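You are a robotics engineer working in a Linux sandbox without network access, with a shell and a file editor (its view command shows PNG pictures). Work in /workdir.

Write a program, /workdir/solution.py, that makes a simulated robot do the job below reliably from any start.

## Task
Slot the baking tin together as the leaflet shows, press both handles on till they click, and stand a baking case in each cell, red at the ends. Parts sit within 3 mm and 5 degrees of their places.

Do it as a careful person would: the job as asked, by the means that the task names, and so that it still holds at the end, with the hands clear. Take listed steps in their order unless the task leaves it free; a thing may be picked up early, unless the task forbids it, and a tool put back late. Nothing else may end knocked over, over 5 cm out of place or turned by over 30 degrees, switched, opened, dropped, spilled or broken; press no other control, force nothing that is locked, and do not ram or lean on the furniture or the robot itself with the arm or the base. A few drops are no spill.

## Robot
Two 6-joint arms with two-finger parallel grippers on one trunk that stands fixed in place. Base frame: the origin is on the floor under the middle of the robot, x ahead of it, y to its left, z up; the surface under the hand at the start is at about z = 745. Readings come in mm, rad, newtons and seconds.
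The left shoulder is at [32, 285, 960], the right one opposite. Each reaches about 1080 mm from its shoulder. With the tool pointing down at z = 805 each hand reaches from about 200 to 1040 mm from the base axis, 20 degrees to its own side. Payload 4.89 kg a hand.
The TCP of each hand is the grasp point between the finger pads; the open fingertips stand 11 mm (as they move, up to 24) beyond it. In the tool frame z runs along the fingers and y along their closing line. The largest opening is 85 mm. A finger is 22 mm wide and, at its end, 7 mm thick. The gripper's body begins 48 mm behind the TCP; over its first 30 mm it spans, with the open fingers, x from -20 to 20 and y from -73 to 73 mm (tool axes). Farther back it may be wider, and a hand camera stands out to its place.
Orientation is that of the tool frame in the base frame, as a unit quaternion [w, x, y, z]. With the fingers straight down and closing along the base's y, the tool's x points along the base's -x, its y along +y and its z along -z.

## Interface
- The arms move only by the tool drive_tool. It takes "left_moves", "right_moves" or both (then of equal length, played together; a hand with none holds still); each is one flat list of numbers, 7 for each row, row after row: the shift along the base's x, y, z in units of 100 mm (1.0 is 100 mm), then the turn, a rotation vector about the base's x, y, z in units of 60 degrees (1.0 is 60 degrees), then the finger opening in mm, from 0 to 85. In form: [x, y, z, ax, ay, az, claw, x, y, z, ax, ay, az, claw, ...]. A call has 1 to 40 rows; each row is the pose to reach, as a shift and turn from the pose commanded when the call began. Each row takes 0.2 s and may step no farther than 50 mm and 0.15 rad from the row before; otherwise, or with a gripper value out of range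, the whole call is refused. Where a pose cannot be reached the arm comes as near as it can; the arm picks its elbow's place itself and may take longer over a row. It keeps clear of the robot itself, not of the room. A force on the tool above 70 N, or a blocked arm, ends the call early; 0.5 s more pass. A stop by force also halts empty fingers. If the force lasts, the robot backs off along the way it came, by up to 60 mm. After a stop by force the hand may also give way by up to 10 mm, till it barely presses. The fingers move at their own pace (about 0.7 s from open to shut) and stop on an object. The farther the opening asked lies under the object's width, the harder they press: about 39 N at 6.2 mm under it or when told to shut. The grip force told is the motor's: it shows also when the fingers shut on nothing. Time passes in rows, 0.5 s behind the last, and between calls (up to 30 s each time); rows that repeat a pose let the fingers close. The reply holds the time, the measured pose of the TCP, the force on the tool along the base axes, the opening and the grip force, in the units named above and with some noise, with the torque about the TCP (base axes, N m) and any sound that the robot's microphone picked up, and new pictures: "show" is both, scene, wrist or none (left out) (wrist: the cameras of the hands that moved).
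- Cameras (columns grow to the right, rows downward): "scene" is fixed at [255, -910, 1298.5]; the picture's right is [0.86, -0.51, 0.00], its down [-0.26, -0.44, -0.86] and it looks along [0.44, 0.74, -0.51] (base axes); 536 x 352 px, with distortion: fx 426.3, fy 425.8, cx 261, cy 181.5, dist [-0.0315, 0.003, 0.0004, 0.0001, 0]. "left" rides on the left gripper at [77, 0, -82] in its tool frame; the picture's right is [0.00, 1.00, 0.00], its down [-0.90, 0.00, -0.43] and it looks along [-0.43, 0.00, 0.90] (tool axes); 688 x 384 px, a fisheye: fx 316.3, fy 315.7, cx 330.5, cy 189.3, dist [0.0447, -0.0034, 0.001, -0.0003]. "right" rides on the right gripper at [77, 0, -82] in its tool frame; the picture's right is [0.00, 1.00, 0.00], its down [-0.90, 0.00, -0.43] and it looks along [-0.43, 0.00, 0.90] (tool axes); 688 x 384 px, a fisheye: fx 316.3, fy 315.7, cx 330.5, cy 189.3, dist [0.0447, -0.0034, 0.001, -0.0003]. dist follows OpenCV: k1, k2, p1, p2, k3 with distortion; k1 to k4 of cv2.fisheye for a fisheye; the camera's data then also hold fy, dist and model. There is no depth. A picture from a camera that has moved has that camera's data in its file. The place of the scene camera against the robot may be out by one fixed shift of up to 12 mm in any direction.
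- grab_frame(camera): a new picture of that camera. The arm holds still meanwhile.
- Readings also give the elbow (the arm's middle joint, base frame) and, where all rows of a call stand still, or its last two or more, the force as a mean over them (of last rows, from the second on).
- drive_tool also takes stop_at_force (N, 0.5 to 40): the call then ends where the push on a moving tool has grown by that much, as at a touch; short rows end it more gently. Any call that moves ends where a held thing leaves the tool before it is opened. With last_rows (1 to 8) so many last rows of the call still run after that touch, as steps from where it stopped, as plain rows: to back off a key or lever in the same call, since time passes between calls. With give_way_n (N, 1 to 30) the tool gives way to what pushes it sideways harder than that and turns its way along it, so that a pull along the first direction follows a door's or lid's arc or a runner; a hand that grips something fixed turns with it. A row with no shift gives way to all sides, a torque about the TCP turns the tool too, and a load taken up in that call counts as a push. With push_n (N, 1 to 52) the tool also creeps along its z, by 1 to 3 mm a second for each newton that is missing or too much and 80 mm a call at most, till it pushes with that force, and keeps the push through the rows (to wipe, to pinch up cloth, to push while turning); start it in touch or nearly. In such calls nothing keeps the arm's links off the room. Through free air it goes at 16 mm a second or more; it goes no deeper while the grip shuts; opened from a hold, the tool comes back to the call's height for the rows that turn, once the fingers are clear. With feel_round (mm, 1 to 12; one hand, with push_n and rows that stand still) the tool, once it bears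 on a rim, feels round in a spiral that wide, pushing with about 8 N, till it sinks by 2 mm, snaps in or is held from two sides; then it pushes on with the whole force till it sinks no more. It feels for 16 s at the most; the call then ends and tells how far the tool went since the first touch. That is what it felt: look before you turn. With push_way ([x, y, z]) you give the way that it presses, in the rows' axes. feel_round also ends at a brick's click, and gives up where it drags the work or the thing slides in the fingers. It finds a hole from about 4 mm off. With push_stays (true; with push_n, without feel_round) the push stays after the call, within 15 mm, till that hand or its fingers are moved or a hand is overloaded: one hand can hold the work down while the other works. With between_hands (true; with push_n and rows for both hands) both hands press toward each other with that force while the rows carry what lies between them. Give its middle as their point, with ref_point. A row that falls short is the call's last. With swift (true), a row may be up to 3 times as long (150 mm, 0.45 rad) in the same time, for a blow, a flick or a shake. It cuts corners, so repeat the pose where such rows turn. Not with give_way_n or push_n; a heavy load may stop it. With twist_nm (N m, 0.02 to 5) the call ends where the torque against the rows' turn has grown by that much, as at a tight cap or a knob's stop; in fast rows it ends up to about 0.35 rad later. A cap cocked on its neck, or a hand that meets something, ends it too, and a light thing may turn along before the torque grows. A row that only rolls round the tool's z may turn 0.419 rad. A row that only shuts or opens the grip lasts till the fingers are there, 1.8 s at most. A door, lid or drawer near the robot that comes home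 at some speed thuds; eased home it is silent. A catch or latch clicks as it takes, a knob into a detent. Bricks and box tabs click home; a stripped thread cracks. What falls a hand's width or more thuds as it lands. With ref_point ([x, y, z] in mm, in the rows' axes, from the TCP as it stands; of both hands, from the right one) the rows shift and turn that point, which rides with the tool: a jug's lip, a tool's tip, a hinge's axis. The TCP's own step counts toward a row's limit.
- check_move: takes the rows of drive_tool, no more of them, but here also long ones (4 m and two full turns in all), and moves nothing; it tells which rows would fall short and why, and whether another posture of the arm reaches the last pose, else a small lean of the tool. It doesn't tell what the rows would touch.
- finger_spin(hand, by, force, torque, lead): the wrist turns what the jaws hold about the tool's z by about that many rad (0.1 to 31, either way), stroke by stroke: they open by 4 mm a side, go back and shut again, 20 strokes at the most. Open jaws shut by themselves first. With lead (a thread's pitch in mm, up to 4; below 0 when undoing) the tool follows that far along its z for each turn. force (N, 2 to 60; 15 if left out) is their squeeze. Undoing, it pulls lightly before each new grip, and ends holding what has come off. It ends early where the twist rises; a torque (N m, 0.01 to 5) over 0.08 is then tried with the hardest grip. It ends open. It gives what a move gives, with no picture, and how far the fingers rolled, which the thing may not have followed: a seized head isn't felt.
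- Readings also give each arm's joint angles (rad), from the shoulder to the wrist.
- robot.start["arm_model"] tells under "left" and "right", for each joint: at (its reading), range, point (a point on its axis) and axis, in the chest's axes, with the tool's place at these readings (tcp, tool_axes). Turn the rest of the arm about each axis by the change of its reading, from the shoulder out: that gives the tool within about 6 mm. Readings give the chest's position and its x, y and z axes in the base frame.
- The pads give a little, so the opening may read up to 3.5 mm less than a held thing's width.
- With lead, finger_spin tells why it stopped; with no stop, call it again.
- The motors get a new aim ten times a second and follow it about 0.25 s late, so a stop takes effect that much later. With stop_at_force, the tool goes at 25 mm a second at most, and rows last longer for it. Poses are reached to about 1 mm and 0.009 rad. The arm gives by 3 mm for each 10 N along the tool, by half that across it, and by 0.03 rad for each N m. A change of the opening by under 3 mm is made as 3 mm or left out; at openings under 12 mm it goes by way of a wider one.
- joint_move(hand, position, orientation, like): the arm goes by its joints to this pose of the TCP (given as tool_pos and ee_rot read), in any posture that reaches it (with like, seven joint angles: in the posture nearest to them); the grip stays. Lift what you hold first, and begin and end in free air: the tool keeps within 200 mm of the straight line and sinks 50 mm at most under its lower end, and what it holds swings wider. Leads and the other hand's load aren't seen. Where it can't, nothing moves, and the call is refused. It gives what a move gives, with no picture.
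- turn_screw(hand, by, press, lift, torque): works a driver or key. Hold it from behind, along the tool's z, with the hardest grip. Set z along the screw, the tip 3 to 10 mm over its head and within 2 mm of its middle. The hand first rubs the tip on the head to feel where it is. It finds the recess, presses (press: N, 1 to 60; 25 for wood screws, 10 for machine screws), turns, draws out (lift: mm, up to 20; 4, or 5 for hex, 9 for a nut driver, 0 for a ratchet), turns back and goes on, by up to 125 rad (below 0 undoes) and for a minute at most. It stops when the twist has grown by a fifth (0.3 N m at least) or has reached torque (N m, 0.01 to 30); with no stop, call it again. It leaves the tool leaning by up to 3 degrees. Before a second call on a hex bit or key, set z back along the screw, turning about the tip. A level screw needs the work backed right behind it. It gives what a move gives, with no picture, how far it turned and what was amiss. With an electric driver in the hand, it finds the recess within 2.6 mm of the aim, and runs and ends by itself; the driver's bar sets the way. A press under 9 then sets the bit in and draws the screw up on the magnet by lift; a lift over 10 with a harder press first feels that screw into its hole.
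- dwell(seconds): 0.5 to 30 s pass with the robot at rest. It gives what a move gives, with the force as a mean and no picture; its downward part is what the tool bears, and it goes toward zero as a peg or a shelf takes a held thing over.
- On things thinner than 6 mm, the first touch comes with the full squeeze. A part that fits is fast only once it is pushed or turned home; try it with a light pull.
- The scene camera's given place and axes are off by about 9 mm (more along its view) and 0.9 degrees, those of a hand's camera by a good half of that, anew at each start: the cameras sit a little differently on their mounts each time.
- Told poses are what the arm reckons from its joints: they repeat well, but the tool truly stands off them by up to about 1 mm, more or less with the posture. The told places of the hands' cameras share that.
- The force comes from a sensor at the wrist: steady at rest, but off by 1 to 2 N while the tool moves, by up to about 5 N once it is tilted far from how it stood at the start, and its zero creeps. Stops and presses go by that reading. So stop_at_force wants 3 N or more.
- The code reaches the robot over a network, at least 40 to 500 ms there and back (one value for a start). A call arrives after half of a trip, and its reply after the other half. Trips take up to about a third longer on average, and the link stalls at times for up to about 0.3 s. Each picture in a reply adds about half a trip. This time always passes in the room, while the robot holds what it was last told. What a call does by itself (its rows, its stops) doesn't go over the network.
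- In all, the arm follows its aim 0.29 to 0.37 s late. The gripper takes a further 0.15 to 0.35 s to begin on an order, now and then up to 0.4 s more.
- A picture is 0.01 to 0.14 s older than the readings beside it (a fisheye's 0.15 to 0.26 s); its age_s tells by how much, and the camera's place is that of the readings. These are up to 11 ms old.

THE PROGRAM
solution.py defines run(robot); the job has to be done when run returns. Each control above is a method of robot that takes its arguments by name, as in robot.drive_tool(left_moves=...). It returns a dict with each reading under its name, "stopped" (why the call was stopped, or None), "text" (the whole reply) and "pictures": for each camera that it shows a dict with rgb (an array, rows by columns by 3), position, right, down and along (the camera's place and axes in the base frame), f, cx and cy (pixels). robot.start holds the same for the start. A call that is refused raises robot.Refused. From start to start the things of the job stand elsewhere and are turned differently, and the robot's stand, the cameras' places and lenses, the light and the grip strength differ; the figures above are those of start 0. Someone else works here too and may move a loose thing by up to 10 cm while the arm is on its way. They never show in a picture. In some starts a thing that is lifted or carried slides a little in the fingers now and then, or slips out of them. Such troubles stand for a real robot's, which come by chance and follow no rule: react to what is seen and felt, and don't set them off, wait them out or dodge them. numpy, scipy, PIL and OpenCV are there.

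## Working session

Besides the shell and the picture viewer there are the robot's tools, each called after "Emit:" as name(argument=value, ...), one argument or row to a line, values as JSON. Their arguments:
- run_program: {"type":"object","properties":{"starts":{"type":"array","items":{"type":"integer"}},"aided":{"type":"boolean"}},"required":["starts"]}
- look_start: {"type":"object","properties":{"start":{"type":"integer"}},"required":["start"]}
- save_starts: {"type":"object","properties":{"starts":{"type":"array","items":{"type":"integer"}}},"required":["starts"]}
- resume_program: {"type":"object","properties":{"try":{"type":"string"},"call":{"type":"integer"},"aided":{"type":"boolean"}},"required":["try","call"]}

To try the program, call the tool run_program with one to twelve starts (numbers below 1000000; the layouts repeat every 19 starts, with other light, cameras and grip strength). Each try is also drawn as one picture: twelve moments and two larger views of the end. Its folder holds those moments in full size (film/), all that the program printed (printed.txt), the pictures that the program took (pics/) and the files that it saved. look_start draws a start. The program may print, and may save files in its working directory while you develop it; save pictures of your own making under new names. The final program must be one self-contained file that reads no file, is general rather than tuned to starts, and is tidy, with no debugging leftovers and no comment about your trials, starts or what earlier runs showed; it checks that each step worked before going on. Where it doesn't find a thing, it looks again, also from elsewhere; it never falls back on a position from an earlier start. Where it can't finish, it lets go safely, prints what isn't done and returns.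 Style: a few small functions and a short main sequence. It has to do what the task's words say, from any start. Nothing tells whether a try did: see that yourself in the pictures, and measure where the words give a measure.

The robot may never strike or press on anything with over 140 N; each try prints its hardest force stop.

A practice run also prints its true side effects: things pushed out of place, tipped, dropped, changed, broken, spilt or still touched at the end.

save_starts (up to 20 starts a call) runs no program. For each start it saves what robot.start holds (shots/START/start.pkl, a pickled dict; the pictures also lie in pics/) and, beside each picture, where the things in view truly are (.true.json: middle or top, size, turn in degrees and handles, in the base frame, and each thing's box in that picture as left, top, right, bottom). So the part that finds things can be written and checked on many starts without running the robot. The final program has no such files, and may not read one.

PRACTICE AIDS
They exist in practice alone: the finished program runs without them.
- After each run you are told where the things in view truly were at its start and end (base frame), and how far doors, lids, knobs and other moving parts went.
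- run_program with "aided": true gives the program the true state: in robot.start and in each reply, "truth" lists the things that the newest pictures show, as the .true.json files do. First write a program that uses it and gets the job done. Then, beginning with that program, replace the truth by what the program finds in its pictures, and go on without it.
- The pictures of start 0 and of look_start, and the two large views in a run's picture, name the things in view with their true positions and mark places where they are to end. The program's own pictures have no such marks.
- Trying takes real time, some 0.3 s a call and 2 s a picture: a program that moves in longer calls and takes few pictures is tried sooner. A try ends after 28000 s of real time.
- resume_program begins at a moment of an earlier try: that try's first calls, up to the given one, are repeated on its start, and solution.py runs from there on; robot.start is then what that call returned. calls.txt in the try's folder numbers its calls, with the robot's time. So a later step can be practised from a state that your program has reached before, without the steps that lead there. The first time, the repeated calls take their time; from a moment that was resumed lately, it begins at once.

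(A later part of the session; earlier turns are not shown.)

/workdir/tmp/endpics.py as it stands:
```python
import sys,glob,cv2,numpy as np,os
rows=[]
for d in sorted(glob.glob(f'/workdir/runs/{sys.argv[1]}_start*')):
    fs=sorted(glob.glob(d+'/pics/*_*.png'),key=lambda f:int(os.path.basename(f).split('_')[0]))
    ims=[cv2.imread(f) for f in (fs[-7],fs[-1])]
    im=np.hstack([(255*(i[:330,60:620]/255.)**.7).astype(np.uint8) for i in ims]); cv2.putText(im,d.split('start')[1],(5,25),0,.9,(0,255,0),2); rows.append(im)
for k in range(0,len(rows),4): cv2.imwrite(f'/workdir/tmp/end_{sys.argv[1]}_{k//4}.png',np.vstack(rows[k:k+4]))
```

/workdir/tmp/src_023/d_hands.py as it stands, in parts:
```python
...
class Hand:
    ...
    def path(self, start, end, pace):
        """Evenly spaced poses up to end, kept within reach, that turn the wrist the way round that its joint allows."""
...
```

```bash
cd /workdir
cat > tmp/end025.txt <<'P'
113: B 596 -101 773 -16; L 578 -161 771 -16; L 612 -42 771 -16; S 711 -134 771 74; S 479 -70 771 74; D 595 -101 771 -16; d 651 -117 771 74; d 595 -101 771 74; d 539 -85 771 74; r 670 -156 777 -106; r 503 -108 777 -106; c 559 -124 777 -16; c 614 -140 777 -106; c 633 -80 777 -106; c 577 -63 777 -105; r 520 -48 777 74
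114: B 687 -166 773 -92; L 625 -164 771 -92; L 749 -168 771 88; S 682 -286 771 178; D 687 -166 771 -92; d 688 -108 771 178; d 685 -224 771 178; d 687 -167 771 178; r 653 -251 777 88; r 715 -254 777 178; c 655 -195 777 88; c 720 -138 777 -1; c 718 -196 777 -1; c 656 -137 777 -92; r 659 -78 777 -1; r 721 -81 777 -2
115: B 563 -4 773 180; L 564 57 771 180; L 564 -66 771 180; S 444 -3 771 -90; S 684 -4 771 -90; D 564 -4 771 180; d 506 -4 771 -90; d 564 -4 771 -90; d 622 -5 771 -90; r 652 27 777 90; r 477 29 777 -90; c 594 27 777 -90; c 535 -35 777 180; c 593 -36 777 -90; c 535 28 777 -91; r 477 -35 777 -90
116: B 608 -116 773 -37; L 571 -166 771 143; L 646 -67 771 -37; S 705 -188 771 53; S 513 -43 771 53; D 609 -116 771 -37; d 655 -151 771 -127; d 609 -116 771 -127; d 563 -81 771 -127; r 698 -143 777 -127; r 519 -89 777 143; c 605 -73 777 -127; c 651 -108 777 143; c 566 -124 777 143; c 613 -158 777 -127; r 659 -194 777 -126
117: B 483 40 773 115; L 427 13 771 -65; L 539 66 771 -65; S 535 -69 771 25; S 432 148 771 25; D 483 39 771 -65; d 508 -13 771 25; d 458 92 771 25; d 483 39 771 -155; r 417 105 777 -154; r 475 132 777 -154; c 525 26 777 115; c 500 79 777 -155; c 442 52 777 -155; c 467 0 777 -64; r 493 -54 777 26
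118: B 667 -9 773 -100; L 729 -19 771 80; L 607 2 771 80; S 648 -127 771 -10; S 687 109 771 -10; D 668 -9 771 81; d 658 -66 771 -10; d 668 -9 771 -9; d 678 49 771 -10; r 685 -100 777 -10; r 622 -89 777 170; c 694 -43 777 171; c 704 15 777 -10; c 642 27 777 -9; c 632 -32 777 -9; r 651 82 777 -10
P
python3 tmp/endcheck.py tmp/end025.txt; python3 tmp/endpics.py 025; cmp solution.py runs/025_start118/solution.py && echo same; grep -n "#" solution.py | grep -iv "^.*# ---" | cut -c1-170
```

```text
113 plates n=8 max 1.2 mm z {np.float64(771.0)} | cases n=7 1.6 0.4 0.5 1.4 1.4 1.4 0.2 z {np.float64(777.0)} | max turn 1.0
114 plates n=7 max 0.8 mm z {np.float64(771.0)} | cases n=8 1.1 0.4 0.9 1.3 1.3 1.1 0.3 0.7 z {np.float64(777.0)} | max turn 1.0
115 plates n=8 max 1.0 mm z {np.float64(771.0)} | cases n=7 1.5 2.0 1.4 0.6 0.9 1.2 0.6 z {np.float64(777.0)} | max turn 1.0
116 plates n=8 max 0.9 mm z {np.float64(771.0)} | cases n=7 1.6 1.6 1.2 1.0 1.0 0.2 0.8 z {np.float64(777.0)} | max turn 1.0
117 plates n=8 max 0.6 mm z {np.float64(771.0)} | cases n=7 1.0 1.2 1.4 1.2 0.9 0.7 1.7 z {np.float64(777.0)} | max turn 1.0
118 plates n=8 max 1.1 mm z {np.float64(771.0)} | cases n=7 1.3 0.7 0.9 1.2 2.1 0.3 0.3 z {np.float64(777.0)} | max turn 1.0
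same
77:# edges: rows of a point, a direction, the normals of the two faces that meet there, of which one must
78:#        face the eye, and of three planes that must all face it (zero where there is no such limit)
79:# boxes: solid blocks that hide what lies behind them; body: points that show the part's colour
217:# The leaflet's steps: each part and its place in the tin's frame.
227:RACK, TRAY = (314.0, 270.0), (328.0, 260.0)    # the boards of the plates, and of the cases and handles
229:                            grid(range(-156, 157, 4), (-34, -29, -24, 24, 29, 34), (7, 14))])    # its board and rails
289:        self.tinted = self.clear * (cv2.blur(picture["rgb"][..., 1], (3, 3)) < 240)    # not washed out by glare
359:COARSE, FINE = (5, 5, 3, 3, 3, 1.5, 1.5, 1, 1), (3, 3, 1.5, 1, 1)    # blurs in pixels
604:CLEAR = 88.0    # nothing that is worked with stands this high over the table
605:ARM, WRIST = 810.0, (100.0, 133.0, 245.0)    # the arm's usable length; the wrist's offsets ahead, aside and to the TCP
635:        self.load = self.held = None    # the part in the fingers and its pose there
636:        self.refuge = None    # the tool's pose for putting that part down, if it is not held from its top
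838:        self.built = {}    # the steps that are done
839:        self.loose = []    # sightings of parts, each (model, pose)
840:        self.trail = []    # the poses in which a part that got away was last known
841:        self.astray = []    # the pose of a case that was just seen to stand off its place
842:        self.failed = []    # the tool's poses at the grasps that failed on the present part
843:        self.rack = self.slot = None    # the poses of the rack, and of the slot that the last plate came from
844:        self.boards = []    # points on the rack and on the tray
927:            bonus = 0.1 * (model in (LONG_WALL, LONG_DIVIDER))    # a short plate also fits on a piece of a long one
1006:FLIP = shift(z=PLATE_HEIGHT) @ turn("x", 180)    # stands a plate on its head
1011:    tool: np.ndarray    # in the part's frame
1014:    way: str    # "top": as it is put in; "side": to be handed over; "rim": to be laid flat
1016:    overshoot: float = 0.0    # how much farther the fingers go if they do not meet what the part lies on
1329:        place = shift(y=0.6 * np.sign(place[1, 3])) @ place    # room for the finger between two cases
1402:                install(bench, step)    # a case may have been nudged when its neighbour went in
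```

View /workdir/tmp/end_025_0.png

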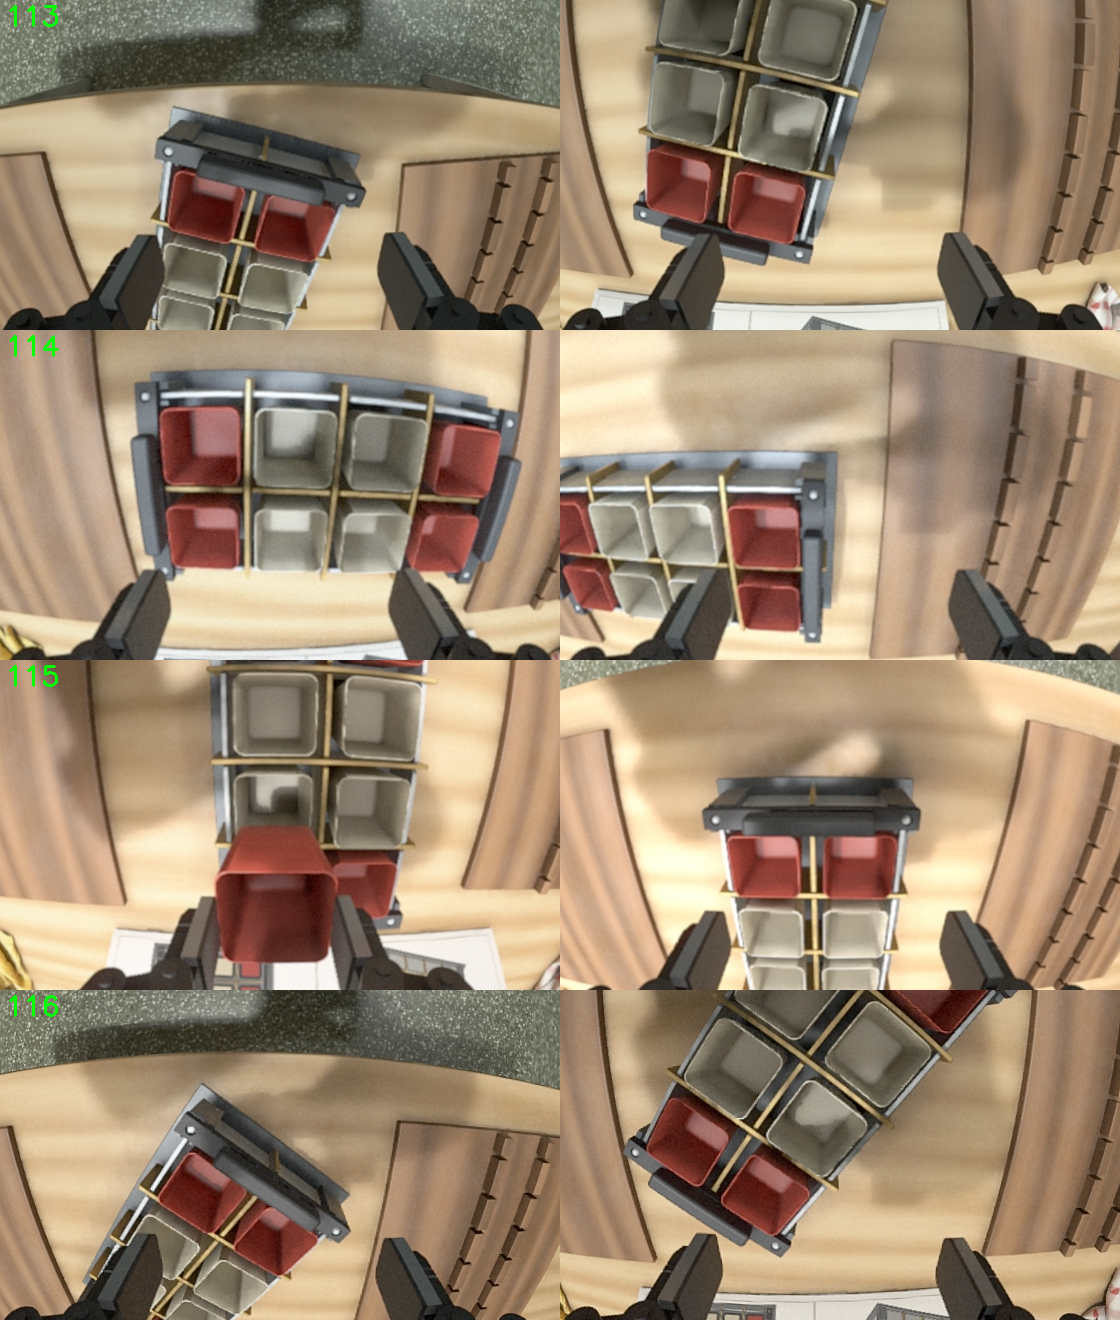

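View /workdir/tmp/end_025_1.png

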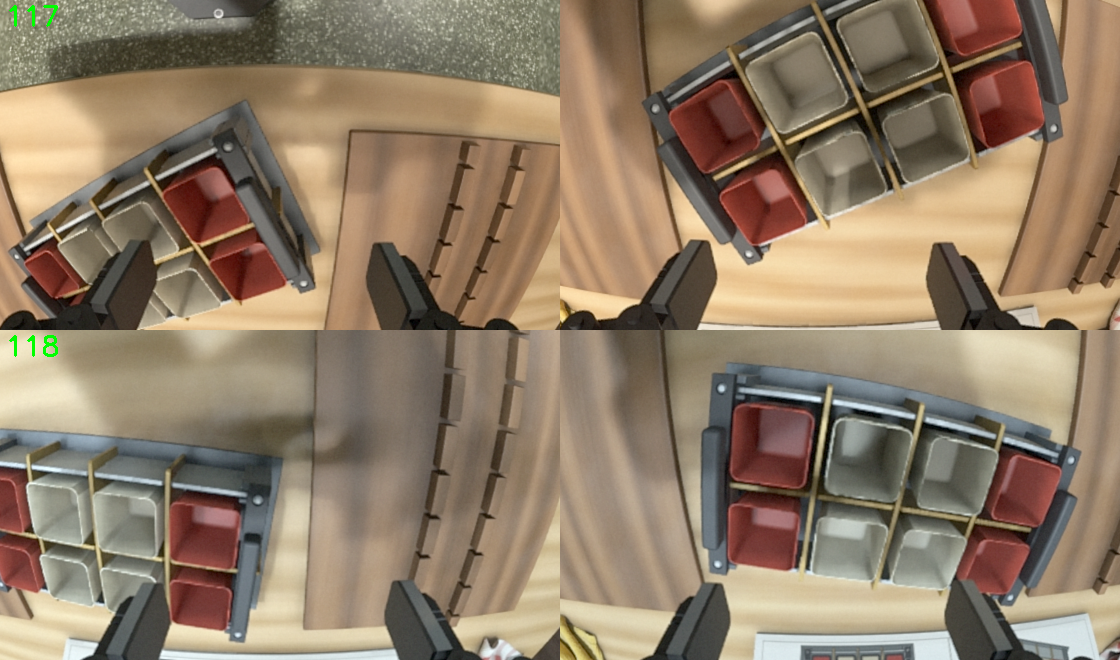

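```bash
cd /workdir; python3 - <<'P'
import glob,cv2,os,numpy as np
fs=sorted(glob.glob('runs/025_start115/pics/*_*.png'),key=lambda f:int(os.path.basename(f).split('_')[0]))
cv2.imwrite('tmp/end115.png',np.hstack([(255*(cv2.imread(f)/255.)**.7).astype(np.uint8) for f in fs[-6:-4]]))
P
cat runs/02[345]_start*/printed.txt | sort | uniq -c
```

```text
     19 The tin is assembled and filled.
      3 the cream baking case does not sit right
      2 the cream baking case is no longer there
      1 the cream baking case slipped out of the fingers
      1 the fingers missed the cream baking case
      1 the handle does not click
      2 the handle slipped out of the fingers
      1 the long wall slipped out of the fingers
      2 the red baking case does not sit right
      2 the short divider slipped out of the fingers
```

View /workdir/tmp/end115.png

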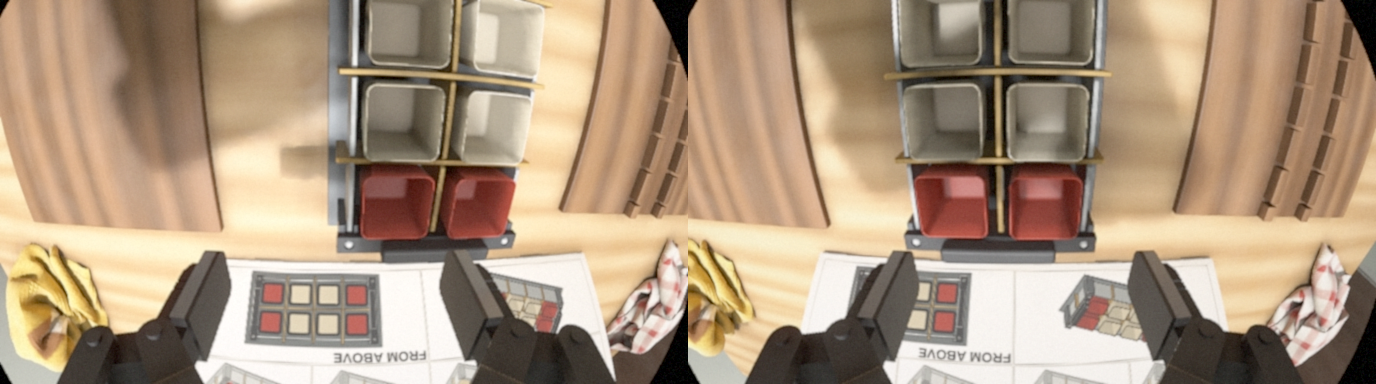

